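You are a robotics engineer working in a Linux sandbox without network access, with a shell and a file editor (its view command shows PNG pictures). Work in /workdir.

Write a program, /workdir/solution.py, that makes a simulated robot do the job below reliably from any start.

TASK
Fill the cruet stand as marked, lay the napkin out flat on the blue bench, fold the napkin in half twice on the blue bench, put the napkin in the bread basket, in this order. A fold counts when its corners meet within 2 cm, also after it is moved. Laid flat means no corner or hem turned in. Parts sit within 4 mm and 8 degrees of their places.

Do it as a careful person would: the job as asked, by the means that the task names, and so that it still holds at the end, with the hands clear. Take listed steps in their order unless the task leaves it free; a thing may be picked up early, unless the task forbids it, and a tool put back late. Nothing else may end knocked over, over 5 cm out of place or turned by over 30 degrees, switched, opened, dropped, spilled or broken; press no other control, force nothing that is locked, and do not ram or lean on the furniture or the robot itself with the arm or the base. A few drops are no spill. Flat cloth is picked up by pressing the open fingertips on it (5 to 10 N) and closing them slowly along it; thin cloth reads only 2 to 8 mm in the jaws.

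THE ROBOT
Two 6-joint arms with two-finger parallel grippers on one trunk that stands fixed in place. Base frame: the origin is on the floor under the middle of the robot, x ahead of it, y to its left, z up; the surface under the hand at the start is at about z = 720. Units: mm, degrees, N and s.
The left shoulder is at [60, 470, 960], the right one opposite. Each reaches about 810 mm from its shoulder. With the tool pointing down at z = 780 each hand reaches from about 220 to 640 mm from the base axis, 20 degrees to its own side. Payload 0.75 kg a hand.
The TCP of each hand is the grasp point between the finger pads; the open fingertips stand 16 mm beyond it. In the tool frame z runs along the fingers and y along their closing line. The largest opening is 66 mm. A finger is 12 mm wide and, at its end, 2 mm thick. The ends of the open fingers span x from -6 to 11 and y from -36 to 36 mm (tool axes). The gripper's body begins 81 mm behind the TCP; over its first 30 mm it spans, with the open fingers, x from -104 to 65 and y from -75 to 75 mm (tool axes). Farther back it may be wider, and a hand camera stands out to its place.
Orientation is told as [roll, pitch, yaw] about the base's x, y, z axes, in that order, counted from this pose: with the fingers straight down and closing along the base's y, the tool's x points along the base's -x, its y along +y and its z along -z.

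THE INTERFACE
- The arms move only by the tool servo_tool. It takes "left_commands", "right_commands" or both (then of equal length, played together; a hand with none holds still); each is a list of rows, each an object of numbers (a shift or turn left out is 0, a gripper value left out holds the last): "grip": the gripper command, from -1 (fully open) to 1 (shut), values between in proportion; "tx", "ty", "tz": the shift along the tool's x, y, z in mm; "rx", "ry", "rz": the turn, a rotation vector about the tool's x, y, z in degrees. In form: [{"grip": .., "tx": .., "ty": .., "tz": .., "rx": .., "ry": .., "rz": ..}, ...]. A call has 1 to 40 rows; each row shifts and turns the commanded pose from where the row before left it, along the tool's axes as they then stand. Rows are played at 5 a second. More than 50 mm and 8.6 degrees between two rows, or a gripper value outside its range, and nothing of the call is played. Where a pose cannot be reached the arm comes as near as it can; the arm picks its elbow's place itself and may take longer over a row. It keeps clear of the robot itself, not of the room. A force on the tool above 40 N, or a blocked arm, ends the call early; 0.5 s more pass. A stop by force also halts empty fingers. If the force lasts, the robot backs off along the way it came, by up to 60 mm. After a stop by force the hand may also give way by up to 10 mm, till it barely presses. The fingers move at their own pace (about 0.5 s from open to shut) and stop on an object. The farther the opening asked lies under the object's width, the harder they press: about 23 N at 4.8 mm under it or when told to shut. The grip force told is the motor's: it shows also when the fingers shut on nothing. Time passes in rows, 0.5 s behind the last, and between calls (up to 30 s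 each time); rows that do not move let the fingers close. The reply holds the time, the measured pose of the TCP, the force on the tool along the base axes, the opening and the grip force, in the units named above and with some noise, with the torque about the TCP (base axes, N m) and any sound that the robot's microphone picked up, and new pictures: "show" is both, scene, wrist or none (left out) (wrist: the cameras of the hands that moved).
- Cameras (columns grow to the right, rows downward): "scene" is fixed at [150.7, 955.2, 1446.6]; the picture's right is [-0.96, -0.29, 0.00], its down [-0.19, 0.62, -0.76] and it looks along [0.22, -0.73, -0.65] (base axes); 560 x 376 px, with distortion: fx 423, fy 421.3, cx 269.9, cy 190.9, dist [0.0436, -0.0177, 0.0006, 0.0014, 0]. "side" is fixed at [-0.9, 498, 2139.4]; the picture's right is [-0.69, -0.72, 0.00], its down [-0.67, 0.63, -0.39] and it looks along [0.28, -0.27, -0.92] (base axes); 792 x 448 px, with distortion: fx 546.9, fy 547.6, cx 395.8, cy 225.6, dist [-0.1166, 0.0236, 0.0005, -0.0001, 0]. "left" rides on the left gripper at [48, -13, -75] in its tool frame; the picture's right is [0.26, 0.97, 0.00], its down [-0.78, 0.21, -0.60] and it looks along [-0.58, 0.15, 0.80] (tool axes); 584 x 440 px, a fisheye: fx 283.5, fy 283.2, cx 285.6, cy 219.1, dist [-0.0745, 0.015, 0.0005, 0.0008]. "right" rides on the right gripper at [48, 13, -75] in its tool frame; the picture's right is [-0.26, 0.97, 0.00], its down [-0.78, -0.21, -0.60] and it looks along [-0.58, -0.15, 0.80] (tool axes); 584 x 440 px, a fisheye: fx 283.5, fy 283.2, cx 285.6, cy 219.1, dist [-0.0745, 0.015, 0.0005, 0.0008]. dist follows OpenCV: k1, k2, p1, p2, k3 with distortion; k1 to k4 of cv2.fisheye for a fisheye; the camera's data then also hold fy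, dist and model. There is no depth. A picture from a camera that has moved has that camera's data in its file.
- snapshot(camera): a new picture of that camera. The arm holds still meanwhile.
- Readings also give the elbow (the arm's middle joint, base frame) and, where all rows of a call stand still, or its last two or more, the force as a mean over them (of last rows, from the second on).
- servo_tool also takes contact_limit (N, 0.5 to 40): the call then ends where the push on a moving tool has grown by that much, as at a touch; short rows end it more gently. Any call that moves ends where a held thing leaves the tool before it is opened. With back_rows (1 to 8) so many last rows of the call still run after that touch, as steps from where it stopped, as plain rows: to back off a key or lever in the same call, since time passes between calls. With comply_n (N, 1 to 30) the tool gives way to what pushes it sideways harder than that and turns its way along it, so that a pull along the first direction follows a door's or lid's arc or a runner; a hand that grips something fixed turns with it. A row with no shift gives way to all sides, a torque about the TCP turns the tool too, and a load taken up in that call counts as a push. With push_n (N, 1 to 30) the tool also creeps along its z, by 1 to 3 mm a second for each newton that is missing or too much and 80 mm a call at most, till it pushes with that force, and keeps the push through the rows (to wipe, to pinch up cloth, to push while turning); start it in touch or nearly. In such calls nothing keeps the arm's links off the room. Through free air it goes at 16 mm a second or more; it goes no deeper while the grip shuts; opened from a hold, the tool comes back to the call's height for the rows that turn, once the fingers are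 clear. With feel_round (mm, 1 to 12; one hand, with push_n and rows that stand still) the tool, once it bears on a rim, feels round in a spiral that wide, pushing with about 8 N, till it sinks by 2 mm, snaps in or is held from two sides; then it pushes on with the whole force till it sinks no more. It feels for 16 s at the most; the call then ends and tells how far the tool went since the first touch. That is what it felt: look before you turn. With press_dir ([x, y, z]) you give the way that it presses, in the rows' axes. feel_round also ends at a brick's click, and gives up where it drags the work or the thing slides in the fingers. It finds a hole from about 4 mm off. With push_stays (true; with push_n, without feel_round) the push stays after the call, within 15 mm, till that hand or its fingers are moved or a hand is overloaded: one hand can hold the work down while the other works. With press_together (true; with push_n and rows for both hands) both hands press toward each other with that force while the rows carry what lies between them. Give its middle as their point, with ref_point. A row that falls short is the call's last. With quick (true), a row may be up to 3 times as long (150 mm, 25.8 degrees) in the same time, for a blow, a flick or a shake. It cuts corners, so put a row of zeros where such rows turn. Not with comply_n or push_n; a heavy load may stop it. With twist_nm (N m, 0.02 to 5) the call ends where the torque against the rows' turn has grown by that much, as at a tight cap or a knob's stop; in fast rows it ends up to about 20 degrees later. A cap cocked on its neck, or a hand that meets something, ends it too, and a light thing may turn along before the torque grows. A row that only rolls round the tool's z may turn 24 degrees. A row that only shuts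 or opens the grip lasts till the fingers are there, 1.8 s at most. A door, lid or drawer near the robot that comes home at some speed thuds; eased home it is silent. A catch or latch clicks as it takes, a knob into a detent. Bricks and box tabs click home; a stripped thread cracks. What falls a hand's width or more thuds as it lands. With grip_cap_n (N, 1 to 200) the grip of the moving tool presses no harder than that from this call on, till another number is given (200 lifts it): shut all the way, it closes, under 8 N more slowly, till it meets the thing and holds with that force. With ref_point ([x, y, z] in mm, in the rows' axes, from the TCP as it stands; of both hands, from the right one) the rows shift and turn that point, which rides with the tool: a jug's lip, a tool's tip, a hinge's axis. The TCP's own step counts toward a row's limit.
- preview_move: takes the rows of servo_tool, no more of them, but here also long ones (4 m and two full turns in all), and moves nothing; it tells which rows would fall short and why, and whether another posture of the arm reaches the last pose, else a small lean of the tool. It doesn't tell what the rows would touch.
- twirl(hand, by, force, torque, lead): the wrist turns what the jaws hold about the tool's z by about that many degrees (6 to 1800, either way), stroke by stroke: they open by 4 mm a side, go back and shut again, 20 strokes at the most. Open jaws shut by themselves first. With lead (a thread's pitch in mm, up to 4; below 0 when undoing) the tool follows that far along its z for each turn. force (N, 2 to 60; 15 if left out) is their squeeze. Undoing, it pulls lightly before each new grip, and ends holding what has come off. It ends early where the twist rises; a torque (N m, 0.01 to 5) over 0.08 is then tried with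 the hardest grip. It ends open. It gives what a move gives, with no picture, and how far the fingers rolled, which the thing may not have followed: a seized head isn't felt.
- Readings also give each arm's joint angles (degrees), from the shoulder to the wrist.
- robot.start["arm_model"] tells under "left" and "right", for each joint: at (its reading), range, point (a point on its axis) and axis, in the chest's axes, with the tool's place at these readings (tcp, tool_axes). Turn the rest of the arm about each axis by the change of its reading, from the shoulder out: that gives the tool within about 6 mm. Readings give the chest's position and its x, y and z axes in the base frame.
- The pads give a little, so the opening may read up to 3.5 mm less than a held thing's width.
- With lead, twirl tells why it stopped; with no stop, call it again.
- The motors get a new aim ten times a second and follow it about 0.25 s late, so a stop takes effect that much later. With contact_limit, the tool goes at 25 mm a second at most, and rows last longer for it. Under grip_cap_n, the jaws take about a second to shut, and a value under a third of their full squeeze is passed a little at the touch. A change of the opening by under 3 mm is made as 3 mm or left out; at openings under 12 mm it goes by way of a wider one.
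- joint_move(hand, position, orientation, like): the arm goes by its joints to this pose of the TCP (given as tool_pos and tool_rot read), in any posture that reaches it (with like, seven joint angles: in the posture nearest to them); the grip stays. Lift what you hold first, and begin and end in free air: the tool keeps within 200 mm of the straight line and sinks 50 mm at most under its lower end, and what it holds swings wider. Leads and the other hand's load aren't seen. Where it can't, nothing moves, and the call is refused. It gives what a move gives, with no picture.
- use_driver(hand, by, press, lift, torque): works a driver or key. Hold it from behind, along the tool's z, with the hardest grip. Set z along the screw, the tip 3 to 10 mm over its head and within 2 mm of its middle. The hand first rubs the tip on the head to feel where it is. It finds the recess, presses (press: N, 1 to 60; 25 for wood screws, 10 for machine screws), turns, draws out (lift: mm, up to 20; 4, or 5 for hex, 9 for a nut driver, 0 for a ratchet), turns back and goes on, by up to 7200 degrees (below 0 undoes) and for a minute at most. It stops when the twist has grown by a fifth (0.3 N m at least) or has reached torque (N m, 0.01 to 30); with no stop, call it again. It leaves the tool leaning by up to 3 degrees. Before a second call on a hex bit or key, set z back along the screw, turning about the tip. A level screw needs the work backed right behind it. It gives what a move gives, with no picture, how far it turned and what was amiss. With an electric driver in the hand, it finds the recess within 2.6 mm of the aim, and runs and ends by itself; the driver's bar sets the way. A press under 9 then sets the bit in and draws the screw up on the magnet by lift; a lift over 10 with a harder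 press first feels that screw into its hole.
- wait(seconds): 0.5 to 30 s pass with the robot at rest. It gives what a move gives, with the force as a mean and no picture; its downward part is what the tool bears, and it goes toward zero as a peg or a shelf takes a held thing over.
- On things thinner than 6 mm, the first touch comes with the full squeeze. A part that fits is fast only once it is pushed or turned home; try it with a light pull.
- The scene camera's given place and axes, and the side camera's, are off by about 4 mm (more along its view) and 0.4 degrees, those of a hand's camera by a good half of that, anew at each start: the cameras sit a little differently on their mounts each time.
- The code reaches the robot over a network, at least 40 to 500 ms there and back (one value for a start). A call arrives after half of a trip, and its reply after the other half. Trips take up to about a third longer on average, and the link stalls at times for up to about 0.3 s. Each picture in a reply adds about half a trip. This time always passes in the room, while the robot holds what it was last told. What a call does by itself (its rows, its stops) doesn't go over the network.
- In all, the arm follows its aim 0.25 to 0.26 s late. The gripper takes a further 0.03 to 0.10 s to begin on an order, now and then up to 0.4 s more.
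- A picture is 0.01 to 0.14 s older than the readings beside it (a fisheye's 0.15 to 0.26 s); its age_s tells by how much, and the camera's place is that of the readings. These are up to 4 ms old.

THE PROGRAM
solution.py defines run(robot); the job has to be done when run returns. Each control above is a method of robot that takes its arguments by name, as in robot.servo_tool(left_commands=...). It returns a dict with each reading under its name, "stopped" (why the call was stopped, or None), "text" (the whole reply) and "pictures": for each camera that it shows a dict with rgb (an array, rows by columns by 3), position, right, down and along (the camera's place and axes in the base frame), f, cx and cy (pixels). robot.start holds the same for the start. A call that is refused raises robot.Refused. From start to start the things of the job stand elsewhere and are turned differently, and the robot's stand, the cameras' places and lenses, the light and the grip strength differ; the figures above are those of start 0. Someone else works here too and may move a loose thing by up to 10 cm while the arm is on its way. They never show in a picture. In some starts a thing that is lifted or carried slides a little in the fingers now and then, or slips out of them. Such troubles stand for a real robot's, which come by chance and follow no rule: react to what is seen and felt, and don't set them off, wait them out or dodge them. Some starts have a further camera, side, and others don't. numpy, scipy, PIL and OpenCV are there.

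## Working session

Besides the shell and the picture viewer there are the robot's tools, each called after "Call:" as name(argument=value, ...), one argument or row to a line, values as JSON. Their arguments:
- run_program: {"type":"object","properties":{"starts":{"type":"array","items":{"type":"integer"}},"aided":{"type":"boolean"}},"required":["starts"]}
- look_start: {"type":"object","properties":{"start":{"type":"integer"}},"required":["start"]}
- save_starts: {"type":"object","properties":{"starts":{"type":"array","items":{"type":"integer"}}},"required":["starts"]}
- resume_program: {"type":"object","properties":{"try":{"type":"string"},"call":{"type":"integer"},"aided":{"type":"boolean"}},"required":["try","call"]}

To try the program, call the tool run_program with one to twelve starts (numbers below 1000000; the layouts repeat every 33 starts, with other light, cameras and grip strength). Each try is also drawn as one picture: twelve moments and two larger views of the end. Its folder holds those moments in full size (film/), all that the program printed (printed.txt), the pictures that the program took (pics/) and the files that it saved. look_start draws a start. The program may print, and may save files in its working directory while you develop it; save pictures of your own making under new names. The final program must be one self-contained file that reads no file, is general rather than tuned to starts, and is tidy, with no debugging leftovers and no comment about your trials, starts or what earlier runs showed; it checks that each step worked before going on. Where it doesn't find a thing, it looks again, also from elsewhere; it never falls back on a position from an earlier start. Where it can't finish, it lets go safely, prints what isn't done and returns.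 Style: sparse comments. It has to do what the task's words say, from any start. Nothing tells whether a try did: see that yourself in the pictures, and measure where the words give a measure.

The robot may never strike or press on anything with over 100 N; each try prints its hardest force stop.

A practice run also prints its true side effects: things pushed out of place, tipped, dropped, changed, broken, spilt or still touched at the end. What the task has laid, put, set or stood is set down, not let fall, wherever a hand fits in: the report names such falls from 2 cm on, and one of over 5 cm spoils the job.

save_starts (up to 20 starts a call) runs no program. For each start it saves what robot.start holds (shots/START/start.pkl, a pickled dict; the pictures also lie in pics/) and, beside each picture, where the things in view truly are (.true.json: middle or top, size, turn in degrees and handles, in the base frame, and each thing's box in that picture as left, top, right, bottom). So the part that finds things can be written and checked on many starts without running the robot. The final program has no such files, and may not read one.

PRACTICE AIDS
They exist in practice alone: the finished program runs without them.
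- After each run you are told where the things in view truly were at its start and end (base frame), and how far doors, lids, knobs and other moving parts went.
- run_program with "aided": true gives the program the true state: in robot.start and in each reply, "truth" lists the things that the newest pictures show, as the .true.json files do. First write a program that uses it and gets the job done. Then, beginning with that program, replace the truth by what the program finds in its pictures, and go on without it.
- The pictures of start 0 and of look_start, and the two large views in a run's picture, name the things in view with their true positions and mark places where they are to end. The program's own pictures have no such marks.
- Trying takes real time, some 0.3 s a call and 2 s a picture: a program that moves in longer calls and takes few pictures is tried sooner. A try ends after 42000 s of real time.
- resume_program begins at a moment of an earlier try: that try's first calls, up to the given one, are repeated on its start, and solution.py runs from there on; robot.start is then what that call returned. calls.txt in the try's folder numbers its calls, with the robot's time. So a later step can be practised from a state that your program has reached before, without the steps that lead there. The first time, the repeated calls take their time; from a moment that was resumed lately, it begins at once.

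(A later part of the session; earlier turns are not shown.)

```bash
cd /workdir/dev; cat parts/10_base.py
```

```text
"""Fills the cruet stand, spreads the napkin, folds it twice and lays it in the bread basket."""
import functools
import itertools
import re

import cv2
import numpy as np
from scipy import ndimage
from scipy.optimize import least_squares
from scipy.spatial import cKDTree
from scipy.spatial.transform import Rotation

BENCH_Z = 720.0
UP = np.array([0.0, 0.0, 1.0])
SOFTNESS = np.array([0.33, 0.2, 0.15, 0.4, 0.4, 0.4])  # degrees a newton metre
TOOL_DOWN = np.diag([-1.0, 1.0, -1.0])


class Unfinished(Exception):
    """The job cannot be carried on."""


class Mishap(Exception):
    """A move went wrong; the step can be begun again."""


# ---------------------------------------------------------------- geometry

def turn(vector):
    return Rotation.from_rotvec(np.radians(vector)).as_matrix()


def turn_of(matrix):
    return np.degrees(Rotation.from_matrix(matrix).as_rotvec())


def about_z(angle):
    c, s = np.cos(np.radians(angle)), np.sin(np.radians(angle))
    return np.array([[c, -s, 0], [s, c, 0], [0, 0, 1.0]])


def about_y(angle):
    c, s = np.cos(np.radians(angle)), np.sin(np.radians(angle))
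    return np.array([[c, 0, s], [0, 1.0, 0], [-s, 0, c]])


def tool_axes(angles):
    roll, pitch, yaw = angles
    c, s = np.cos(np.radians(roll)), np.sin(np.radians(roll))
    return about_z(yaw) @ about_y(pitch) @ np.array([[1.0, 0, 0], [0, c, -s], [0, s, c]]) @ TOOL_DOWN


def tool_angles(axes):
    return Rotation.from_matrix(axes @ TOOL_DOWN).as_euler("xyz", degrees=True)


def wrap(angle):
    return (angle + 180) % 360 - 180


def norm(vector):
    return np.linalg.norm(vector, axis=-1)


def unit(vector):
    vector = np.asarray(vector, float)
    return vector / (norm(vector)[..., None] + 1e-12)


def heading(vector):
    return np.degrees(np.arctan2(vector[1], vector[0]))


def toward(angle):
    return np.array([np.cos(np.radians(angle)), np.sin(np.radians(angle))])


def at_height(points, z):
    points = np.asarray(points, float)[..., :2]
    return np.concatenate([points, np.full(points.shape[:-1] + (1,), z)], -1)


def raised(pose, height):
    return np.asarray(pose, float) + [0, 0, height, 0, 0, 0]


# ---------------------------------------------------------------- cameras

class View:
    """A picture with its camera's pose; a hand's picture follows that arm's calibration."""

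    def __init__(self, picture, arm=None):
        self.rgb = np.asarray(picture["rgb"])
        self.focal = np.array([picture["f"], picture.get("fy", picture["f"])], float)
        self.middle = np.array([picture["cx"], picture["cy"]], float)
        self.dist = np.array(picture.get("dist", np.zeros(5)), float)
        self.fisheye = picture.get("model") == "fisheye"
        axes = np.array([picture["right"], picture["down"], picture["along"]], float).T
        self.told = np.array(picture["position"], float), Rotation.from_matrix(axes).as_matrix()
        self.arm = arm
        self.position, self.axes = self.told
        if arm:
            self.joints, self.width = arm.joints.copy(), arm.width
            self.told_tool = arm.forward(self.joints)
            self.update()

    def pose_with(self, errors):
        p0, r0 = self.told_tool
        p1, r1 = self.arm.frame(self.joints, errors)
        return (p1 + r1 @ (r0.T @ (self.told[0] - p0) + errors[6:9]),
                r1 @ turn(errors[9:12]) @ r0.T @ self.told[1])

    def update(self):
        if self.arm:
            self.position, self.axes = self.pose_with(self.arm.errors)
            self.tool = self.arm.frame(self.joints)
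        return self

    def project(self, points, pose=None):
        position, axes = pose or (self.position, self.axes)
        local = (np.asarray(points, float) - position) @ axes
        xy, z, k = local[..., :2], local[..., 2:], self.dist
        if self.fisheye:
            radius = norm(xy)[..., None] + 1e-9
            angle = np.minimum(np.arctan2(radius, z), 1.6)
            s = angle ** 2
            flat = xy / radius * angle * (1 + s * (k[0] + s * (k[1] + s * (k[2] + s * k[3]))))
        else:
            xy = np.clip(xy / np.maximum(z, 1), -1.6, 1.6)
            s = np.sum(xy ** 2, -1, keepdims=True)
            flat = (xy * (1 + s * (k[0] + s * (k[1] + s * k[4])))
                    + 2 * xy.prod(-1, keepdims=True) * k[[2, 3]] + (s + 2 * xy ** 2) * k[[3, 2]])
        return flat * self.focal + self.middle

    def rays(self, pixels):
        flat = (np.asarray(pixels, float) - self.middle) / self.focal
        k, seen = self.dist, norm(flat)[..., None] + 1e-9
        true = seen
        for _ in range(8):
            s = true ** 2
            true = seen / (1 + s * (k[0] + s * (k[1] + (s * (k[2] + s * k[3]) if self.fisheye else 0))))
        angle = true if self.fisheye else np.arctan(true)
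        return np.concatenate([flat / seen * np.sin(angle), np.cos(angle)], -1) @ self.axes.T

    def on_plane(self, pixels, z):
        rays = self.rays(pixels)
        return self.position + rays * ((z - self.position[2]) / np.minimum(rays[..., 2:], -1e-3))


def sample(image, pixels, border=0):
    grid = np.asarray(pixels, np.float32)
    shape = grid.shape[:-1]
    count = int(np.prod(shape))
    flat = np.zeros((-(-count // 1024) * 1024, 2), np.float32)
    flat[:count] = grid.reshape(-1, 2)
    values = cv2.remap(image, flat.reshape(-1, 1024, 2), None, cv2.INTER_LINEAR, borderValue=(border,) * 4)
    return values.reshape((-1,) + image.shape[2:])[:count].reshape(shape + image.shape[2:])


def disc(radius):
    return cv2.getStructuringElement(cv2.MORPH_ELLIPSE, (2 * int(radius) + 1,) * 2)


class Grid:
    """A level raster: rows run along x, columns along y."""

    def __init__(self, low, high, step):
        self.low, self.step = np.array(low, float), step
        self.shape = tuple(np.ceil((np.array(high) - self.low) / step).astype(int))
        self.points = self.point(np.stack(np.indices(self.shape), -1))

    def point(self, cell):
        return self.low + np.asarray(cell) * self.step

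    def cell(self, point):
        return (np.asarray(point)[..., :2] - self.low) / self.step

    def read(self, image, points, border=0):
        return sample(image, self.cell(points)[..., ::-1], border)


# ---------------------------------------------------------------- arms

class Arm:
    """Poses are true ones, as [x, y, z, roll, pitch, yaw] with the yaw not wrapped."""

    def __init__(self, start, name):
        self.name, self.side = name, 1 if name == "left" else -1
        model, used = start["arm_model"][name], [0, 1, 3, 4, 5, 6]
        points = np.array(model["point"])[used] + start["chest position"]
        self.shoulder = points[1]
        self.upper, self.fore = norm(points[2] - points[1]), norm(points[4] - points[2])
        self.hand = norm(np.array(model["tcp"]) + start["chest position"] - points[4])
        self.crank = np.degrees(np.arccos(self.fore / self.upper))
        self.limits = np.array(model["range"])[used]
        self.errors = np.zeros(15)  # joint zeros, the camera's shift and turn on its mount, the shoulder's shift
        self.grip = -1.0
        self.read(start)
        self.command = self.joints - self.lag(self.joints)[0]
        self.goal = self.pose()

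    def read(self, reply):
        self.force = np.array(reply[self.name + "_force"], float)
        self.width = reply[self.name + "_grip_width"]
        told = np.array(reply[self.name + "_joint angles"], float)[[0, 1, 3, 4, 5, 6]]
        fine = self.inverse(np.array(reply[self.name + "_tool_pos"]),
                            tool_axes(reply[self.name + "_tool_rot"]), told)[0]
        self.joints = fine if np.abs(fine - told).max() < 0.5 else told

    def forward(self, q):
        base = about_z(-self.side * q[0])
        fore = base @ about_y(q[1] + q[2])
        axes = fore @ about_z(-self.side * q[3]) @ about_y(q[4]) @ about_z(-self.side * q[5])
        elbow = self.shoulder + self.upper * (base @ about_y(q[1] + self.crank))[:, 2]
        return elbow + self.fore * fore[:, 2] + self.hand * axes[:, 2], axes

    def inverse(self, position, axes, near):
        """Joint angles for a pose, and how many degrees the elbow is from being stretched."""
        wrist = position - self.hand * axes[:, 2] - self.shoulder
        span, azimuth = norm(wrist), heading(wrist)
        cosine = (span ** 2 - self.upper ** 2 - self.fore ** 2) / (2 * self.upper * self.fore)
        bend = np.arccos(np.clip(cosine, -1, 1))
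        lift = np.degrees(np.arctan2(norm(wrist[:2]), wrist[2])
                          - np.arctan2(self.fore * np.sin(bend), self.upper + self.fore * np.cos(bend)))
        bend = np.degrees(bend)
        rest = (about_z(azimuth) @ about_y(lift + bend)).T @ axes
        first, last = heading(rest[:, 2]), heading([-rest[2, 0], rest[2, 1]])
        middle = np.degrees(np.arccos(np.clip(rest[2, 2], -1, 1)))
        options = np.array([[-self.side * azimuth, lift - self.crank, bend + self.crank,
                             -self.side * (first + flip), middle * (1 - flip / 90), -self.side * (last + flip)]
                            for flip in (0, 180)])
        options = near + wrap(options - near)
        q = options[np.argmin(np.abs(options - near)[:, 3:].sum(1))]
        return q, bend - 10 if cosine < 1 else -10 - 100 * (cosine - 1)

    def posture(self, pose, most_twist=100):
        """The usual joint angles for a pose, with the wrist bent downward and its roll told by the yaw."""
        roll = self.side * (pose[5] - heading(pose[:2] - self.shoulder[:2]))
        q, spare = self.solve(pose, np.array([0, 0, 90, 0, 80, roll]))
        if wrap(q[4]) < 0 or abs(q[3]) > 60:
            twist = wrap(q[3] + 180 * (wrap(q[4]) < 0))
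            q, spare = self.solve(pose, np.array([0, 0, 90, twist, 60, roll - twist]))
        return q, min(spare, q[4] - 12, most_twist - abs(q[3]))

    def frame(self, joints=None, errors=None):
        errors = self.errors if errors is None else errors
        position, axes = self.forward((self.joints if joints is None else joints) + errors[:6])
        return position + errors[12:], axes

    def solve(self, pose, near):
        """The readings at which the tool truly has this pose, and how many degrees the joints have to spare."""
        q, spare = self.inverse(pose[:3] - self.errors[12:], tool_axes(pose[3:]), near + self.errors[:6])
        # a stretched elbow may come back bent the wrong way
        q = q - self.errors[:6] + max(0, self.crank + 12 - q[2]) * np.array([0, -0.5, 1, 0, -0.5, 0])
        return q, min(spare, (q - self.limits[:, 0]).min(), (self.limits[:, 1] - q).min(), q[2] - self.crank - 10)

    def pose(self):
        position, axes = self.frame()
        angles = tool_angles(axes)
        expected = self.side * (self.joints[5] - self.joints[0])
        angles[2] = expected + wrap(angles[2] - expected)
        return np.r_[position, angles]

    def lag(self, q):
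        """How far the soft joints sag from their command, and how far friction lets them trail it."""
        sines = np.sin(np.radians([q[1] + self.crank, q[1] + q[2], q[1] + q[2] + q[4]]))
        elbow = 3.0 * sines[1] + 0.65 * sines[2]
        shoulder = 5.4 * sines[0] + elbow
        return (np.array([0, 0.2 * shoulder, 0.12 * elbow, 0, 0, 0]),
                np.array([0.18, 0.5 + 0.11 * abs(shoulder), 0.45, 0.15, 0.25, 0.18]))

    def give(self, force):
        """How far a force on the fingers shifts and turns the tool."""
        here, axes = self.frame()
        slopes = np.array([self.frame(self.joints + step)[0] - here for step in np.eye(6)])
        there, bent = self.frame(self.joints + SOFTNESS * (slopes @ force) * 0.0573)
        return np.r_[there - here, wrap(tool_angles(bent) - tool_angles(axes))]

    def drag(self):
        """Where each joint stands in its friction band: 1 when it is being drawn upward, -1 downward."""
        sag, friction = self.lag(self.joints)
        return (self.command + sag - self.joints) / friction

    def assume(self, drag):
        sag, friction = self.lag(self.joints)
        self.command = self.joints - sag + drag * friction

    def rows(self, poses, grips):
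        """Servo rows that lead through the poses; with each, its joint command and how the joints then move."""
        q, drag = self.joints, np.clip(self.drag(), -1, 1)
        position, axes = self.forward(self.command)
        rows, states, run = [], [], np.zeros(6)
        for pose, grip in zip(poses, grips):
            step = self.solve(pose, q)[0] - q
            q, drag = q + step, np.clip(drag + step / 0.06, -1, 1)
            run = np.where(run * step > 0, run, 0) + step
            sag, friction = self.lag(q)
            aim, aim_axes = self.forward(q - sag + drag * friction)
            shift, twist = axes.T @ (aim - position), turn_of(axes.T @ aim_axes)
            shift, twist = shift * min(1, 49.5 / (norm(shift) + 1e-9)), twist * min(1, 8.5 / (norm(twist) + 1e-9))
            position, axes = position + axes @ shift, axes @ turn(twist)
            rows.append(dict(zip(("tx", "ty", "tz", "rx", "ry", "rz", "grip"), map(float, [*shift, *twist, grip]))))
            states.append((self.inverse(position, axes, q)[0], run))
        return rows, states


def grip_for(width):
    return float(np.clip(1 - width / 33.0, -1, 1))


class Rig:
    def __init__(self, robot):
        self.robot = robot
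        self.left, self.right = Arm(robot.start, "left"), Arm(robot.start, "right")
        self.arms = [self.left, self.right]
        self.fixed = [name for name in ("side", "scene") if name in robot.start["pictures"]]
        self.rested = True

    def other(self, arm):
        return self.right if arm is self.left else self.left

    def note(self, reply):
        self.reply, self.rested = reply, False
        for arm in self.arms:
            arm.read(reply)
        return reply["stopped"]

    def play(self, paths, grips=None, pressing=False, **options):
        """Plays equally long lists of poses, one a row; returns why it was stopped, or None."""
        first, count = 0, len(next(iter(paths.values())))
        grips = {arm: np.broadcast_to((grips or {}).get(arm, arm.grip), count) for arm in paths}
        while first < count:
            last = first + int(np.ceil((count - first) / np.ceil((count - first) / 40)))
            commands, states = {}, {}
            for arm, path in paths.items():
                commands[arm.name + "_commands"], states[arm] = arm.rows(path[first:last], grips[arm][first:last])
            stopped = self.note(self.robot.servo_tool(**commands, **options))
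            cut = re.search(r"(?:the arm can:|stopped in) row (\d+)", self.reply["text"])
            if cut:
                last = min(last, first + max(1, int(cut[1])))
            for arm, path in paths.items():
                (arm.command, run), arm.goal = states[arm][last - first - 1], np.array(path[last - 1])
                arm.grip = float(grips[arm][last - 1])
                if stopped or cut and norm(arm.pose()[:3] - arm.goal[:3]) > 12:
                    arm.command, arm.goal = arm.joints - arm.lag(arm.joints)[0], arm.pose()
                elif not pressing:
                    known = np.where(np.abs(run) > 1, np.sign(run), 0)
                    arm.assume(np.clip(arm.drag(), np.where(known > 0, 0.8, -1.2), np.where(known < 0, -0.8, 1.2)))
            # bunched cloth that settles in the jaws is told as lost
            if stopped and not ("left the tool" in stopped and all(1 < arm.width < 12 for arm in paths)):
                return stopped
            if any(norm(arm.goal[:3] - path[last - 1][:3]) > 60 for arm, path in paths.items()):
                return "out of reach"
            first = last
        return None

    def move(self, routes, speed=170, grips=None, **options):
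        """Moves the arms together along straight lines through their waypoints."""
        routes = {arm: np.vstack([arm.goal, np.atleast_2d(route)]) for arm, route in routes.items()}
        paths = {arm: [] for arm in routes}
        for leg in range(len(next(iter(routes.values()))) - 1):
            steps = np.array([route[leg + 1] - route[leg] for route in routes.values()])
            count = int(max(norm(steps[:, :3]).max() / (speed / 5), norm(steps[:, 3:]).max() / 7)) + 1
            for (arm, route), step in zip(routes.items(), steps):
                paths[arm] += [route[leg] + step * (k + 1) / count for k in range(count)]
        return self.play(paths, grips, **options)

    def travel(self, routes, speed=170, grips=None):
        stopped = self.move(routes, speed, grips)
        if stopped:
            raise Mishap("an arm was stopped on its way: " + stopped)

    def settle(self, arms, within=1.0, tries=4):
        for _ in range(tries):
            off = [arm for arm in arms if norm(arm.pose()[:3] - arm.goal[:3]) > within]
            if not off:
                break
            self.play({arm: [arm.goal] for arm in off})

    def set_grip(self, grips, rows=2, **options):
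        commands = {}
        for arm, grip in grips.items():
            commands[arm.name + "_commands"] = [{"grip": float(g)} for g in np.linspace(arm.grip, grip, rows + 1)[1:]]
            arm.grip = grip
        return self.note(self.robot.servo_tool(**commands, **options))

    def wait(self, seconds):
        self.note(self.robot.wait(seconds=seconds))
        self.rested = True

    def look(self, camera):
        arm = camera if isinstance(camera, Arm) else None
        if arm and not self.rested:
            self.wait(0.5)
        name = arm.name if arm else camera
        return View(self.robot.snapshot(camera=name)["pictures"][name], arm)
```

```bash
cd /workdir/dev; cat parts/60_napkin.py parts/80_job.py
```

```text
# ---------------------------------------------------------------- seeing the napkin

SIDE = 330.0
BLUNT = 29.0  # a tip that is wider than this is turned in
CHECK = 29.3  # the period of the checks; the napkin's midlines are borders between stripes


def hues(rgb):
    """Redness against green, and warmth against blue."""
    r, g, b = np.moveaxis(rgb, -1, 0) + 4
    return (r - g) / (r + g), (r - b) / (r + b), (g - b) / (g + b)


def spread_out(values, known, sigma):
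    """Fills a raster from its known cells."""
    known = known.astype(np.float32)
    blur = lambda image: cv2.GaussianBlur(image, (0, 0), sigma)
    return (blur(values * known) + 1e-3 * np.median(values[known > 0])) / (blur(known) + 1e-3)


def cloth_in(view, grid, room, z):
    """For each cell: whether this picture shows cloth there, and whether it shows the cell at all."""
    points = at_height(grid.points, z)
    pixels = view.project(points)
    rgb = sample(smooth(view, 0.5), pixels)
    hidden = room.hidden(view, 4)
    paint_hull(hidden, view, on_stand(room.stand, box_surface((-85, 85), (-70, 70), (-26, 0), 200)))
    shown = (sample(hidden, pixels, 1) == 0) & (room.before_ledge(points) > 6) & (points[..., 0] > room.front + 3)
    red, warm, yellow = hues(rgb)
    checks = shown & (red > 0.24) & (yellow < 0.4 * red) & (rgb[..., 0] > 45)
    checks = cv2.morphologyEx(checks.astype(np.uint8), cv2.MORPH_OPEN, disc(2 / grid.step))
    if checks.sum() * grid.step ** 2 < 200:
        return np.zeros(grid.shape, bool), shown, red
    distance = ndimage.distance_transform_edt(checks == 0) * grid.step
    near = shown & (distance < 18) & (warm > -0.08)
    whites = near & (red < np.percentile(red[near], 25))
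    white, tint = np.median(warm[whites]), np.median(yellow[whites])
    bench = spread_out(warm, shown & (distance > 30) & (warm < white - 0.03), 12 / grid.step)
    cloth = shown & (distance < 45) & (warm > (white + bench) / 2) & (yellow < tint + 0.06 + 0.3 * np.maximum(red, 0))
    return cloth, shown, red


class Corner:
    """A tip of the outline; trueness tells how well it and its checks match a flat corner of the napkin."""

    def __init__(self, napkin, index):
        outline = napkin.outline
        self.tip = outline[index]
        near = napkin.inner[norm(napkin.inner - self.tip) < 55]
        self.inward = heading(near.mean(0) - self.tip)
        self.opening = len(near) * 9 / (np.pi * 55 ** 2) * 360
        fits = [self.match(napkin, self.inward + turned) for turned in range(-16, 17, 4)]
        self.trueness, point, inward = max(fits, key=lambda fit: fit[0])
        if self.trueness > 0.55:
            self.tip, self.inward = point, inward

    def match(self, napkin, inward):
        axes = np.array([toward(inward - 45), toward(inward + 45)])
        steps = np.arange(-27, 80, 2.0)
        points = self.tip + np.stack(np.meshgrid(steps, steps, indexing="ij"), -1) @ axes
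        cloth, red = (napkin.grid.read(image, points) for image in (napkin.mask.astype(np.float32), napkin.red))
        u, v = np.meshgrid(*[np.arange(-15, 64, 2.0)] * 2, indexing="ij")
        inside = ((u > 0) & (v > 0)).astype(np.float32)
        total = lambda image, weight: cv2.matchTemplate(image, weight.astype(np.float32), cv2.TM_CCORR)
        wrong = (inside.sum() - total(cloth, inside) + total(cloth, 1 - inside)) / inside.sum()
        spread = np.sqrt(np.maximum(total(red ** 2, inside) - total(red, inside) ** 2 / inside.sum(), 1e-3))
        checks = sum(np.abs(total(red, unit((inside * np.sin(2 * np.pi * (w - SIDE / 2) / CHECK)).ravel()).reshape(u.shape)))
                     for w in (u, v)) / spread / np.sqrt(2)
        score = checks - 2 * wrong
        cell = np.array(np.unravel_index(np.argmax(score), score.shape))
        return score.max(), self.tip + (2 * cell - 12) @ axes, inward


class Napkin:
    """The napkin's outline on the bench, from pictures taken at different places."""

    def __init__(self, views, room, z=BENCH_Z + 3):
        self.grid = grid = Grid((150, -560), (780, 480), 1.0)
        self.views = views  # dev
        masks, shown, reds = map(np.array, zip(*(cloth_in(view, grid, room, z) for view in views)))
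        self.sights = list(zip(reds, shown))
        mask = (masks.any(0) & (masks | ~shown).all(0)).astype(np.uint8)
        mask = cv2.morphologyEx(cv2.morphologyEx(mask, cv2.MORPH_CLOSE, disc(2)), cv2.MORPH_OPEN, disc(2))
        contours = cv2.findContours(mask, cv2.RETR_EXTERNAL, cv2.CHAIN_APPROX_NONE)[0]
        self.area = max(map(cv2.contourArea, contours), default=0)
        if self.area:
            contour = max(contours, key=cv2.contourArea)
            self.mask = cv2.drawContours(np.zeros_like(mask), [contour], 0, 1, -1)
            self.outline = grid.point(contour[:, 0, ::-1])
            self.inner = grid.points[::3, ::3][self.mask[::3, ::3] > 0]
            self.middle = self.inner.mean(0)
            nearness = shown / np.array([norm(at_height(grid.points, z) - view.position) ** 6 for view in views])
            self.red = ((reds * nearness).sum(0) / (nearness.sum(0) + 1e-30)).astype(np.float32)

    def corners(self):
        kernel = disc(28).astype(np.float32)
        filled = self.grid.read(cv2.filter2D(self.mask.astype(np.float32), -1, kernel / kernel.sum()), self.outline)
        tips = (filled < 0.42) & (filled <= ndimage.minimum_filter1d(filled, 61, mode="wrap"))
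        return [Corner(self, index) for index in np.flatnonzero(tips & ~np.roll(tips, 1))]

    def frame(self):
        """The corners of the four straight lines that bound the outline best, counterclockwise."""
        box = cv2.boxPoints(cv2.minAreaRect(self.outline.astype(np.float32))).astype(float)
        box = box[np.argsort([heading(point - self.middle) for point in box])]
        for _ in range(3):
            lines = []
            for a, b in zip(box, np.roll(box, -1, 0)):
                along, across = (self.outline - a) @ unit(b - a), (self.outline - a) @ toward(heading(b - a) + 90)
                near = (np.abs(along - norm(b - a) / 2) < norm(b - a) / 2 - 15) & (np.abs(across) < 30)
                if near.sum() < 20:
                    return box
                *way, x, y = cv2.fitLine(self.outline[near].astype(np.float32), cv2.DIST_L2, 0, 0.01, 0.01).ravel()
                lines.append([way[1], -way[0], way[0] * y - way[1] * x])
            meets = np.cross(np.roll(lines, 1, 0), lines)
            box = meets[:, :2] / meets[:, 2:]
        return box

    @property
    def upright(self):
        """The frame's corners: far left, near left, near right, far right."""
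        return np.roll(self.frame, -np.argmax(self.frame @ [1, 1]), 0)

    @property
    def sides(self):
        return norm(np.roll(self.frame, -1, 0) - self.frame)

    def stripe_way(self, about):
        """The direction of the stripes that run near a given one."""
        core = cv2.erode(self.mask, disc(10))[::3, ::3] > 0
        angles = heading(about) + np.arange(-7, 7.1, 0.2)
        strength = np.zeros(len(angles))
        for red, shown in self.sights:
            used = core & shown[::3, ::3]
            points, values = self.grid.points[::3, ::3][used], red[::3, ::3][used]
            bands = (points @ toward(heading(about) + 90) // (2 * CHECK)).astype(int)
            waves = np.exp(2j * np.pi / CHECK * points @ toward(angles + 90))
            for band in np.unique(bands):
                strength += np.abs((values[bands == band] - values.mean()) @ waves[bands == band])
        return toward(angles[np.argmax(strength)])

    def shear(self):
        """By how many degrees the weave is out of square; positive where the frame's first corner is acute."""
        a, b, c, d = self.frame
        return np.degrees(np.arcsin(self.stripe_way(b - a + c - d) @ self.stripe_way(d - a + c - b)))

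    def tips(self):
        """For each corner of the frame: the outline's farthest point, the way into the cloth, and how blunt it is."""
        tips = []
        for corner, before, after in zip(self.frame, np.roll(self.frame, 1, 0), np.roll(self.frame, -1, 0)):
            inward = unit(unit(before - corner) + unit(after - corner))
            depth = self.outline @ inward
            front = self.outline[depth < depth.min() + 5]
            across = front @ toward(heading(inward) + 90)
            middle = (front[np.argmin(across)] + front[np.argmax(across)]) / 2
            tips.append((middle + (depth.min() - middle @ inward) * inward, inward, np.ptp(across)))
        return tips

    @property
    def tip_gaps(self):
        return norm(self.outline[:, None] - self.frame).min(0)

    @property
    def dents(self):
        """How far the outline strays inside and outside its frame."""
        depths = [cv2.pointPolygonTest(self.frame.astype(np.float32), tuple(map(float, point)), True) for point in self.outline[::3]]
        return max(depths), -min(depths)

    def tucks(self, least, most):
        """The tips of a nearly open napkin that are so blunt."""
        return [tip for tip in self.tips if least <= tip[2] < most] if self.area > 0.65 * SIDE ** 2 else []

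    def is_open(self):
        """Whether all four tips show, though there may be rucks."""
        return (self.area > 0.88 * SIDE ** 2 and self.sides.min() > SIDE - 45 and not self.tucks(BLUNT, 999)
                and max(self.dents) < 20)

    def is_flat(self):
        return (self.is_open() and self.area > 0.975 * SIDE ** 2 and self.sides.min() > SIDE - 15
                and self.tip_gaps.max() < 15 and max(self.dents) < 14 and abs(self.shear) < 2)

    def end_widths(self):
        """How wide a strip that runs away from the robot is near its two ends."""
        _, _, near, far = self.upright
        along, across = (self.inner - near) @ unit(far - near), (self.outline - near) @ toward(heading(far - near) + 90)
        places = (self.outline - near) @ unit(far - near)
        return np.array([np.ptp(across[np.abs(places - end) < 40]) for end in (along.min(), along.max())])

    def is_strip(self):
        """Whether it lies folded once, lengthwise away from the robot, with no layer standing out."""
        left, _, right, _ = norm(np.roll(self.upright, -1, 0) - self.upright)
        return (self.area > 0.46 * SIDE ** 2 and min(left, right) > SIDE - 14 and right - left < 13
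                and self.end_widths().max() < 175 and self.tip_gaps.max() < 14 and max(self.dents) < 12)

    def is_square(self):
        return (self.area > 0.225 * SIDE ** 2 and self.sides.max() < 178 and self.tip_gaps.max() < 12
                and max(self.dents) < 10)

    def stripes(self, point, way):
        """The stripes that cross a line through a point, as a wave's amplitude and phase there."""
        along, across = np.arange(-58, 58.1, 2.0), np.arange(-12, 18, 2.0)
        inward = toward(heading(way) + 90)
        inward *= np.sign(inward @ (self.middle - point))
        profile = self.grid.read(self.red, point + along[:, None, None] * way + across[:, None] * inward).mean(1)
        return np.sum((profile - profile.mean()) * np.hanning(len(along)) * np.exp(2j * np.pi * along / CHECK))

    def midline(self, inset, most):
        """Points on the line that halves the napkin, inside its left and its right edge, told by the checks."""
        first = np.argmax(self.frame[:, 1] + np.roll(self.frame[:, 1], -1))
        a, b, c, d = np.roll(self.frame, -first, 0)
        ends, ways = np.array([a + b, c + d]) / 2, unit(np.array([b - a, c - d]))
        points = ends + inset * unit(ends[::-1] - ends)
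        waves = np.array([self.stripes(point, way) for point, way in zip(points, ways)])
        shifts = np.angle(waves * -1j * np.sign(waves.sum().imag)) / (2 * np.pi) * CHECK
        print("midline", shifts, np.abs(waves))
        return points + np.clip(shifts, -most, most)[:, None] * ways


# ---------------------------------------------------------------- the job

class Job:
    def __init__(self, robot):
        self.rig = Rig(robot)
        self.survey = Survey(self.rig)
        self.mover = Mover(self.rig, self.survey)
        self.filler = Filler(self.rig, self.survey, self.mover)
        self.hands = Hands(self.rig, self.survey)
        self.folder = Folder(self.hands)

    def fold_twice(self, napkin):
        """Returns the napkin as it then lies, and whether it is folded twice."""
        napkin = self.hands.halve(napkin)
        for _ in range(3):
            if not napkin.is_strip():
                break
            if self.folder.fold_over(napkin):
                napkin = self.hands.see("fold2")
                return napkin, napkin.is_square()
            napkin = self.hands.see("fold1")
        return napkin, False

    def stow(self, napkin):
        """Returns the napkin as it then lies, and whether that is folded in the basket."""
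        self.survey.park(self.rig.left)
        self.survey.see_basket()
        for _ in range(3):
            if self.folder.stow(napkin):
                napkin = self.folder.see_stowed()
                return napkin, napkin.is_square() and self.survey.room.in_basket(napkin.outline)
            napkin = self.hands.see("fold2")
            if not napkin.is_square():
                break
        return napkin, False

    def do_napkin(self):
        napkin = self.hands.see()
        for _ in range(6):
            try:
                napkin, done = self.fold_twice(self.hands.flatten(napkin))
                if done:
                    napkin, done = self.stow(napkin)
                if done:
                    return
            except Mishap as mishap:
                print("mishap", mishap)
                self.hands.put_down()
                napkin = self.hands.see()
        raise Unfinished("the napkin is not folded in the basket")

    def clear_bench(self):
        self.survey.park(self.rig.left)
        self.survey.see_basket()
        self.survey.park(self.rig.right)
        self.survey.find_stand()
        self.mover.make_room()
```

```bash
cd /workdir/dev; cat parts/70_cloth.py
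```

```text
# ---------------------------------------------------------------- handling the napkin

BITE = 45.0
INSET = 38.0
HANG = 285.0
HEM = 15.0
BACK, DRAG = 16.0, 24.0
FLIP_SPIN = 45.0


class Hold:
    """A pinch at a point; its fingers close along a heading, which leads into the cloth."""

    def __init__(self, arm, point, inward, yaw, pitch, width=BITE):
        self.arm, self.point, self.inward = arm, np.asarray(point, float), inward
        self.yaw, self.pitch, self.width = yaw, pitch, width
        self.spin, self.last_pitch = 0, pitch
        self.shut = self.point + width / 2 * toward(inward)

    def pose(self, xy, height=0, spin=0, pitch=None):
        yaw = self.yaw + spin
        axes = tool_axes([0, self.pitch if pitch is None else pitch, yaw])
        return tipped(at_height(xy, TOUCH_Z + height), axes, yaw)

    def carried(self, xy, height, spin=0, pitch=None):
        return leaned(self.arm, self.pose(xy, height, spin, pitch))


class Hands:
    def __init__(self, rig, survey):
        self.rig, self.survey, self.room = rig, survey, survey.room

    def look(self, target):
        arms = self.rig.arms
        self.rig.travel({arm: [within_reach(arm, raised(arm.goal, max(0, 930 - arm.goal[2])), 3),
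                               self.survey.overview(arm, target)] for arm in arms}, 220, {arm: -1 for arm in arms})
        return [self.rig.look(arm) for arm in arms]

    def see(self, tag="look"):
        for target in ([430.0, 0], [400.0, -150], [400.0, 150]):
            napkin = Napkin(self.look(np.array(target)), self.room)
            if napkin.area > 0.08 * SIDE ** 2:
                self.debug(tag, napkin)
                return napkin
        raise Unfinished("the napkin was not found")

    def level_pitches(self, arm, xy, yaw, width):
        """The tilts at which both fingertips can be set on a point, the least first."""
        for pitch in sorted(range(-48, 49, 6), key=abs):
            pose = tipped(at_height(xy, TOUCH_Z), tool_axes([0, pitch, yaw]), yaw)
            if in_reach(arm, pose, 4) and self.room.clearance(arm, pose, width) > 5:
                yield pitch

    def holds(self, arm, point, inward, width=BITE, leeway=(0,), tilts=1):
        """Possible pinches at a point, with their costs, the cheapest first."""
        radial, found = heading(point - arm.shoulder[:2]), []
        for off, flip in itertools.product(leeway, (0, 180)):
            yaw = radial + wrap(inward + off - 90 + flip - radial)
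            for pitch in itertools.islice(self.level_pitches(arm, point, yaw, width), tilts):
                cost = abs(off) + 0.7 * abs(pitch) + 0.1 * abs(yaw - radial)
                found.append((cost, Hold(arm, point, inward + off, yaw, pitch, width)))
        return sorted(found, key=lambda entry: entry[0])

    def pairs(self, options):
        """Pinches for both hands that leave each other room."""
        for pair in sorted(itertools.product(*options), key=lambda pair: pair[0][0] + pair[1][0]):
            holds = [hold for _, hold in pair]
            if between_hands(self.rig.arms, [hold.pose(hold.point) for hold in holds], holds[0].width) > 30:
                yield holds

    def touch_down(self, poses, force=7):
        """Lowers the fingertips till both bear on what is under them; returns the goals that keep them so."""
        pushes = {arm: arm.give(-(force[arm] if isinstance(force, dict) else force) * UP) for arm in poses}
        goals = {arm: pose + pushes[arm] for arm, pose in poses.items()}
        for _ in range(6):
            self.rig.move({arm: [goal] for arm, goal in goals.items()}, 40, pressing=True)
            done = True
            for arm, pose in poses.items():
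                now = arm.pose()
                held, roll = now[2] - goals[arm][2], pose[3] - now[3]
                if held < -0.6 * pushes[arm][2]:
                    goals[arm][2], done = now[2] + pushes[arm][2], False
                if abs(roll) > 0.2:
                    goals[arm][3], done = goals[arm][3] + roll, False
            if done:
                break
        return goals

    def work_jaws(self, goals, inward, width, draw=0):
        """Shuts or opens the jaws on the bench; the finger that lies toward inward stands still, or draws back."""
        travel = max(abs(width - arm.width) for arm in goals)
        done = np.r_[np.linspace(0, 1, int(travel / 4.5) + 2)[1:], 1, 1]
        paths, grips = {}, {}
        for arm, goal in goals.items():
            closing = tool_axes(goal[3:])[:, 1]
            shift = closing * np.sign(closing[:2] @ inward[arm]) * ((arm.width - width) / 2 - draw)
            paths[arm] = goal + done[:, None] * np.r_[shift, 0, 0, 0]
            grips[arm] = arm.grip + done * (grip_for(width) - arm.grip)
        self.rig.play(paths, grips, pressing=True)

    def unload(self, arms):
        self.rig.play({arm: [raised(arm.pose(), rise) for rise in (-2, 1, 1, 1, 3)] for arm in arms}, pressing=True)

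    def approach(self, poses, width):
        rig = self.rig
        rig.travel({arm: [within_reach(arm, raised(pose, 180) + [0, 40 * arm.side, 0, 0, 0, 0], 4), raised(pose, 60)]
                    for arm, pose in poses.items()}, 220, {arm: grip_for(width) for arm in poses})
        rig.travel({arm: [raised(pose, 12)] for arm, pose in poses.items()}, 90)

    def bite(self, poses, inward, width, force=7):
        """Presses the open fingertips on the cloth and gathers it between them."""
        self.rig.settle(list(poses), 1.5, 3)
        goals = self.touch_down(poses, force)
        self.work_jaws(goals, inward, width)
        self.unload(poses)

    def pinch(self, poses, inward, width):
        self.approach(poses, width)
        self.bite(poses, inward, 0)
        print("pinch", [(arm.width, tip_of(arm.pose()).round(1)) for arm in poses])

    def fits(self, holds, route, width=4):
        arms = [hold.arm for hold in holds]
        return all(all(in_reach(arm, pose, 3) and self.room.clearance(arm, pose, width) > 4 for arm, pose in zip(arms, poses))
                   and (len(arms) == 1 or between_hands(arms, poses, width) > 22) for poses in route)

    def carry(self, holds, route, speed=150, **options):
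        stopped = self.rig.move({hold.arm: poses for hold, poses in zip(holds, zip(*route))}, speed, **options)
        if stopped or min(hold.arm.width for hold in holds) < 0.6:
            print("lost", stopped, [hold.arm.width for hold in holds])
            raise Mishap("the napkin could not be carried")

    def put_down(self):
        """Lowers whatever cloth is still held to the bench and lets go."""
        rig = self.rig
        holding = [arm for arm in rig.arms if arm.grip > 0 and arm.width > 0.6]
        for arm in rig.arms:
            if arm not in holding:
                self.survey.go(arm, self.survey.parking(arm), 66)
        routes = {}
        for arm in holding:
            tip = tip_of(arm.pose())
            xy = tip[:2] if len(holding) == 2 else np.array([400, 110 * arm.side])
            routes[arm] = [leaning(arm, at_height(np.maximum(xy, (290, -999)), z), arm.goal[5])
                           for z in (tip[2], TOUCH_Z + 25)]
        if routes:
            rig.move(routes, 120)
            rig.set_grip({arm: grip_for(40) for arm in holding})
            rig.travel({arm: [within_reach(arm, raised(arm.pose(), 70), 3)] for arm in holding})

    def bar(self, holds, middle, span, height, across=90, share=1):
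        """Poses for both hands with their fingertips on a level line, by that share turned for laying."""
        return [hold.carried(np.asarray(middle) + hold.arm.side * span / 2 * toward(across), height, share * hold.spin,
                             hold.pitch + share * (hold.last_pitch - hold.pitch)) for hold in holds]

    def lay_route(self, holds, span, way, flip):
        """From hanging to lying; it drags the hem a little where it first touches."""
        bar = lambda x, height: self.bar(holds, [x, 0], span, height)
        lasts = range(int(min(590, self.room.ledge[0] - 75)), 500, -15) if way > 0 else range(285, 340, 10)
        for last in lasts:
            pitches = [next(self.level_pitches(hold.arm, [last, hold.arm.side * span / 2], hold.yaw + hold.spin, 25), None)
                       for hold in holds]
            if None in pitches:
                continue
            for hold, pitch in zip(holds, pitches):
                hold.last_pitch = pitch
            for first in range(215, 260, 15) if way > 0 else range(int(min(660, self.room.ledge[0] - 25)), 540, -15):
                route = [bar(first, HANG + 15), bar(first + way * 70, HANG - 28), bar(last - way * (DRAG + 10 * flip), 30)]
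                if self.fits(holds, route):
                    return route
        return None

    def land(self, holds, poses, way=0):
        """Sets the pinched tips down moving backward, so that they trail outward, and unrolls the pinch."""
        rig = self.rig
        inward = {hold.arm: toward(hold.inward + hold.spin) for hold in holds}
        back = lambda hold, pose, by, height: hold.pose(tip_of(pose)[:2] + by * inward[hold.arm], height, hold.spin,
                                                        hold.last_pitch)
        rig.settle(list(inward), 3, 2)
        self.carry(holds, [[back(hold, pose, by, height) for hold, pose in zip(holds, poses)]
                           for by, height in ((2, 18), (BACK, 3))], 40, pressing=True)
        goals = self.touch_down({hold.arm: back(hold, pose, BACK, 0) for hold, pose in zip(holds, poses)}, 4)
        self.debug("landed")
        self.work_jaws(goals, inward, BITE + 4, BACK)
        if way:
            rig.move({arm: [arm.goal + [way * (DRAG + 3), 0, 0, 0, 0, 0]] for arm in inward}, 50, pressing=True)
        self.unload(inward)
        rig.travel({arm: [within_reach(arm, raised(arm.pose(), 70), 3)] for arm in inward})

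    def take(self, holds):
        floor = lambda point: (BASKET_FLOOR - BENCH_Z) * self.room.in_basket(point)
        self.pinch({hold.arm: hold.pose(hold.point, floor(hold.point)) for hold in holds},
                   {hold.arm: toward(hold.inward) for hold in holds}, BITE)

    def corner_holds(self, arm, corner, count=6):
        return self.holds(arm, corner.tip + INSET * toward(corner.inward), corner.inward,
                          leeway=(0, 15, -15, 30, -30, 45, -45))[:count]

    def plan_spread(self, corners, body, flip):
        arms = self.rig.arms
        way = 1 if wrap(heading(body - corners[1].tip) - heading(corners[0].tip - corners[1].tip)) > 0 else -1
        for holds in itertools.islice(self.pairs(list(map(self.corner_holds, arms, corners))), 8):
            for hold, corner in zip(holds, corners):
                hold.spin = wrap(90 + 90 * way + hold.arm.side * way * (FLIP_SPIN if flip else 45) - corner.inward)
            if not self.lay_route(holds, 250, -way if flip else way, flip):
                continue
            line, middle = holds[0].shut - holds[1].shut, (holds[0].shut + holds[1].shut) / 2
            route = [self.bar(holds, middle + f * ([420, 0] - middle), norm(line) - 6 * f, 60 + 280 * f,
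                              heading(line) + f * wrap(90 - heading(line)), f) for f in np.linspace(0, 1, 5)]
            if self.fits(holds, route):
                return holds, route, -way if flip else way, flip
        return None

    def stretch(self, holds, span):
        arms = self.rig.arms
        for want in np.arange(span + 6, 345, 12):
            self.carry(holds, [self.bar(holds, [420, 0], want, 340)], 60, pressing=True)
            span = norm(tip_of(arms[0].pose()) - tip_of(arms[1].pose()))
            if want - span > 5:
                break
        print("span", span.round(), [arm.width for arm in arms])
        return span - 2

    def spread(self, holds, route, way, flip):
        """Lifts the napkin by two tips, draws it taut between them and lays it out."""
        self.take(holds)
        self.carry(holds, route[:1], 90)
        self.carry(holds, route[1:])
        span = self.stretch(holds, norm(holds[0].shut - holds[1].shut))
        lay = self.lay_route(holds, span, way, flip)
        if lay is None:
            raise Mishap("the napkin could not be carried")
        self.carry(holds, [[raised(pose, 30) for pose in lay[0]], lay[0]])
        self.rig.settle(self.rig.arms, 4, 2)
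        self.debug("start")
        self.carry(holds, lay[1:], 120)
        self.debug("laid")
        self.land(holds, lay[-1], 0 if flip else way)

    def plan_trail(self, corner):
        options = sorted((entry for arm in self.rig.arms for entry in self.corner_holds(arm, corner)), key=lambda entry: entry[0])
        for _, hold in options:
            side = hold.arm.side
            first = np.array([290.0, -150 * side])
            for last in np.array([[570, 220], [570, 180], [570, 140], [520, 140]]) * [1, side]:
                hold.spin = wrap(heading(first - last) - hold.inward)
                hold.last_pitch = next(self.level_pitches(hold.arm, last, hold.yaw + hold.spin, 50), None)
                if hold.last_pitch is None:
                    continue
                above = np.array([400.0, 0])
                route = [[hold.carried(hold.shut, 60)], [hold.carried(hold.shut + 0.5 * (above - hold.shut), 300)],
                         [hold.carried(above, 450, hold.spin / 2, 0)], [hold.carried(first, 440, hold.spin, 0)],
                         [hold.carried(first + 0.2 * (last - first), 340, hold.spin, 0)],
                         [hold.carried(last, 30, hold.spin, hold.last_pitch)]]
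                if self.fits([hold], route):
                    return [hold], route
        return None

    def trail(self, holds, route):
        """Lifts the napkin by one tip till it hangs, and draws it out across the bench."""
        self.survey.park(self.rig.other(holds[0].arm))
        self.take(holds)
        self.carry(holds, route[:1], 90)
        self.carry(holds, route[1:4])
        self.debug("start")
        self.carry(holds, route[4:], 130)
        self.land(holds, route[-1])

    def open_out(self, napkin, last, flip=False):
        """Lays the napkin out anew, by corners far from the last points; with flip its other face comes up."""
        def worth(corner):
            trailing = min([norm(corner.tip - point) for point in last], default=0) > 200
            return np.clip(corner.trueness, 0, 0.8) + 0.3 * (corner.opening < 105) + 0.3 * trailing

        corners = sorted(napkin.corners, key=worth, reverse=True)
        pairs = [pair for pair in itertools.permutations(corners[:6], 2) if 150 < norm(pair[0].tip - pair[1].tip) < 350]
        pairs.sort(key=lambda pair: -sum(map(worth, pair)) - norm(pair[0].tip - pair[1].tip) / 600
                   + abs(wrap(heading(pair[0].tip - pair[1].tip) - 90)) / 600)
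        for pair in pairs if last or napkin.area > 0.4 * SIDE ** 2 else ():
            plan = self.plan_spread(pair, napkin.middle, flip)
            if plan:
                print("spread", [(c.tip.round().tolist(), round(float(c.trueness), 2)) for c in pair], plan[2], "FLIP" * flip,
                      [(round(h.inward - c.inward), h.pitch, round(h.spin)) for h, c in zip(plan[0], pair)])
                self.spread(*plan)
                return [tip_of(arm.goal)[:2] for arm in self.rig.arms]
        for corner in corners:
            plan = self.plan_trail(corner)
            if plan:
                print("trail", corner.tip.round(), round(corner.trueness, 2), plan[0][0].arm.name)
                self.trail(*plan)
                return [tip_of(plan[0][0].arm.goal)[:2]]
        raise Unfinished("the napkin lies where it cannot be picked up")

    def touches(self, arm, points, beside=None):
        """Ways to lead the shut fingertips through points on the bench, the most upright first."""
        radial, found = heading(np.mean(points, 0) - arm.shoulder[:2]), []
        leans = [np.zeros(3)] + [np.r_[tilt * toward(radial + 90 + way), 0]
                                 for tilt in (10, 20, 30, 40) for way in range(0, 360, 45)]
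        for yaw in radial + np.array([0, 45, -45, 90, -90, 135, -135]):
            route, cost = [], 0.1 * abs(yaw - radial)
            for xy in points:
                for lean in leans:
                    pose = tipped(at_height(xy, TOUCH_Z), turn(lean) @ tool_axes([0, 0, yaw]), yaw)
                    if in_reach(arm, pose, 4) and self.room.clearance(arm, pose, 4) > 5 and (
                            beside is None or between_hands((arm, self.rig.other(arm)), (pose, beside), 4) > 15):
                        route.append(pose)
                        cost += norm(lean) / len(points)
                        break
            if len(route) == len(points):
                found.append((cost, np.array(route)))
        return sorted(found, key=lambda entry: entry[0])

    def bear_down(self, poses, forces):
        """Sets shut fingertips on the bench; returns by how much each goal lies off its pose."""
        rig = self.rig
        rig.travel({arm: [within_reach(arm, raised(pose, 130) + [0, 40 * arm.side, 0, 0, 0, 0], 4), raised(pose, 14)]
                    for arm, pose in poses.items()},
                   200, {arm: 1 for arm in poses})
        rig.settle(list(poses), 3, 2)
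        goals = self.touch_down(poses, forces)
        return {arm: goals[arm] - pose for arm, pose in poses.items()}

    def stroke(self, tracks, force=4):
        """Draws the cloth along the bench under shut fingertips, through each hand's points."""
        rig = self.rig
        options = {arm: self.touches(arm, points) for arm, points in tracks.items()}
        if not all(options.values()):
            return False
        routes = {arm: found[0][1] for arm, found in options.items()}
        offsets = self.bear_down({arm: route[0] for arm, route in routes.items()}, force)
        starts = {arm: tip_of(arm.pose()) - tip_of(route[0]) for arm, route in routes.items()}
        rig.move({arm: route[1:] + offsets[arm] for arm, route in routes.items()}, 50, pressing=True)
        for _ in range(2):
            lags = {arm: (tip_of(route[-1]) + starts[arm] - tip_of(arm.pose()))[:2] for arm, route in routes.items()}
            print("lags", list(lags.values()))
            if max(map(norm, lags.values())) > 2:
                rig.move({arm: [arm.goal + np.r_[np.clip(lags[arm], -5, 5), 0, 0, 0, 0]] for arm in routes}, 50, pressing=True)
        self.unload(routes)
        rig.travel({arm: [within_reach(arm, raised(arm.pose(), 70), 3)] for arm in routes})
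        return True

    def free(self, middle, across, length, depth, margin=3):
        """Whether a rectangle of bench is clear; its length runs along across."""
        local = box_surface((-length / 2, length / 2), (-depth / 2, depth / 2), (0, 0), 20)
        points = local @ about_z(across).T + at_height(middle, BENCH_Z + 10)
        return self.room.gap(points).min() > margin and points[:, 0].min() > self.room.front

    def fold_route(self, holds, end, across, ahead, drag):
        """Lifts a ridge till both halves hang, and lays them down behind it."""
        line, middle = holds[0].point - holds[1].point, (holds[0].point + holds[1].point) / 2
        span, hang = norm(line), SIDE / 2 - holds[0].width / 2
        start = end - (hang + drag) * ahead
        if not self.free((start + end) / 2 + 10 * ahead, across, span + 2 * HEM, hang + drag + 20):
            return None
        for hold in holds:
            hold.spin = across - heading(line)
        bar = lambda at, height, share=1: self.bar(holds, at, span, height, across - (1 - share) * holds[0].spin, share)
        route = [bar(middle, 50, 0), bar(middle, hang + 45, 0)]
        route += [bar(middle + f * (start - middle), hang + 45, f) for f in (0.25, 0.5, 0.75, 1)]
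        route += [bar(start, hang + 18), bar(start + (drag + 20) * ahead, hang - 25), bar(end - 10 * ahead, 20), bar(end, 8)]
        route += [bar(end + 25 * ahead, 9), bar(end + 25 * ahead, 70)]
        return route if self.fits(holds, route[::-1][:2], 22) and self.fits(holds, route[::-1][2:]) else None

    def plan_fold(self, points, width, places):
        line = heading(points[0] - points[1])
        options = [self.holds(arm, point, line + 90, width, tilts=9) for arm, point in zip(self.rig.arms, points)]
        pairs, kinds = [], set()
        for holds in self.pairs(options):
            kind = tuple(round(hold.yaw) for hold in holds)
            if kind not in kinds:
                kinds.add(kind)
                pairs.append(holds)
        for place, holds in itertools.product(places, pairs):
            route = self.fold_route(holds, *place)
            if route:
                print("fold", place, [(round(h.yaw), h.pitch) for h in holds])
                return holds, route
        return None

    def fold(self, holds, route):
        rig, arms = self.rig, self.rig.arms
        self.pinch({hold.arm: hold.pose(hold.point) for hold in holds}, {arm: np.zeros(2) for arm in arms}, holds[0].width)
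        self.debug('pinched')
        self.carry(holds, route[:2], 80)
        print([arm.width for arm in arms])
        self.carry(holds, route[2:7], 120)
        rig.settle(arms, 3, 2)
        self.debug("start")
        self.carry(holds, route[7:10], 90)
        self.debug("laid")
        rig.settle(arms, 2, 2)
        rig.set_grip({arm: grip_for(22) for arm in arms}, 2)
        rig.travel(dict(zip(arms, zip(*route[10:]))), 80)

    def first_places(self):
        places = [(abs(side) + 0.5 * abs(x - 400) + 3 * tilt + 2 * (60 - drag) + 0.3 * abs(side), x, side, tilt, far, drag)
                  for x in range(370, 461, 15) for side in range(-60, 91, 15) for tilt in (5, 15, 25, 35) for far in (1, -1)
                  for drag in (60, 40, 25)]
        for _, x, side, tilt, far, drag in sorted(places):
            across = 90 - far * (90 - tilt)
            ahead = toward(90 + far * tilt)
            yield np.array([x, side]) + 60 * ahead, across, ahead, drag

    def smooth_out(self, napkin, way):
        """Draws the far hem outward or the near one inward, and its corners apart."""
        far_left, near_left, near_right, far_right = napkin.upright
        ends = np.array([far_left, far_right] if way > 0 else [near_left, near_right])
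        along = unit(ends[0] - ends[1])
        out = way * toward(heading(along) - 90)
        starts = ends - 34 * out - 36 * np.array([along, -along])
        travel = min(35, self.room.ledge[0] - 12 - ends[:, 0].max() if way > 0 else starts[:, 0].min() - 266)
        if travel < 12:
            return False
        apart = np.clip(SIDE + 6 - norm(ends[0] - ends[1]), 0, 30) / 2
        print("smooth", way, round(travel), round(apart))
        return self.stroke({arm: [start, start + travel * out + arm.side * apart * along]
                            for arm, start in zip(self.rig.arms, starts)})

    def unfurl(self, tip, inward, blunt):
        """Pins the cloth behind a turned-in tip with one finger and wipes the tip outward with the other."""
        start = tip + (blunt / 2 + 12) * inward
        options = [entry for arm in self.rig.arms
                   for entry in self.holds(arm, start - 30 * inward, heading(inward), 66, (0, 15, -15), 3)]
        for _, hold in sorted(options, key=lambda entry: entry[0]):
            arm, way = hold.arm, toward(hold.inward)
            axes = turn(3 * np.cross(UP, np.r_[way, 0])) @ tool_axes(hold.pose(start)[3:])
            pose = tipped(at_height(hold.point + 30 * way, TOUCH_Z), axes, hold.yaw)
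            if in_reach(arm, pose, 3):
                print("unfurl", tip.round(), round(blunt), arm.name, hold.pitch, round(hold.inward - heading(inward)))
                self.survey.park(self.rig.other(arm))
                self.approach({arm: pose}, 0)
                self.rig.settle([arm], 1.5, 3)
                self.work_jaws(self.touch_down({arm: pose}, 4), {arm: way}, 66)
                self.unload([arm])
                self.rig.travel({arm: [within_reach(arm, raised(arm.pose(), 70), 3)]})
                return True
        return False

    def flatten(self, napkin):
        last, way, strokes, wiped = [], 1, 0, []
        for step in range(40):
            napkin = self.see() if step else napkin
            if napkin.is_flat():
                return napkin
            try:
                fresh = [tuck for tuck in napkin.tucks(26, 85) if all(norm(tuck[0] - point) > 60 for point in wiped)]
                wiped += [point for point, _, _ in fresh]
                if [tuck for tuck in fresh if self.unfurl(*tuck)]:
                    continue
                if napkin.is_open() and strokes < 3:
                    way = -way if strokes else np.sign(last[0][0] - napkin.middle[0]) if last else 1
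                    strokes += 1
                    if self.smooth_out(napkin, way) or self.smooth_out(napkin, way := -way):
                        continue
                under = [point for point, _, _ in napkin.tucks(BLUNT, 62) if napkin.area > 0.93 * SIDE ** 2]
                last, strokes, wiped = self.open_out(napkin, under or last, bool(under)), 0, []
            except Mishap:
                self.put_down()
        raise Unfinished("the napkin could not be laid flat")

    def halve(self, napkin, width=66):
        plan = self.plan_fold(napkin.midline(HEM, 14), width, self.first_places())
        if plan is None:
            raise Mishap("the napkin could not be carried")
        self.fold(*plan)
        return self.see("fold1")
```

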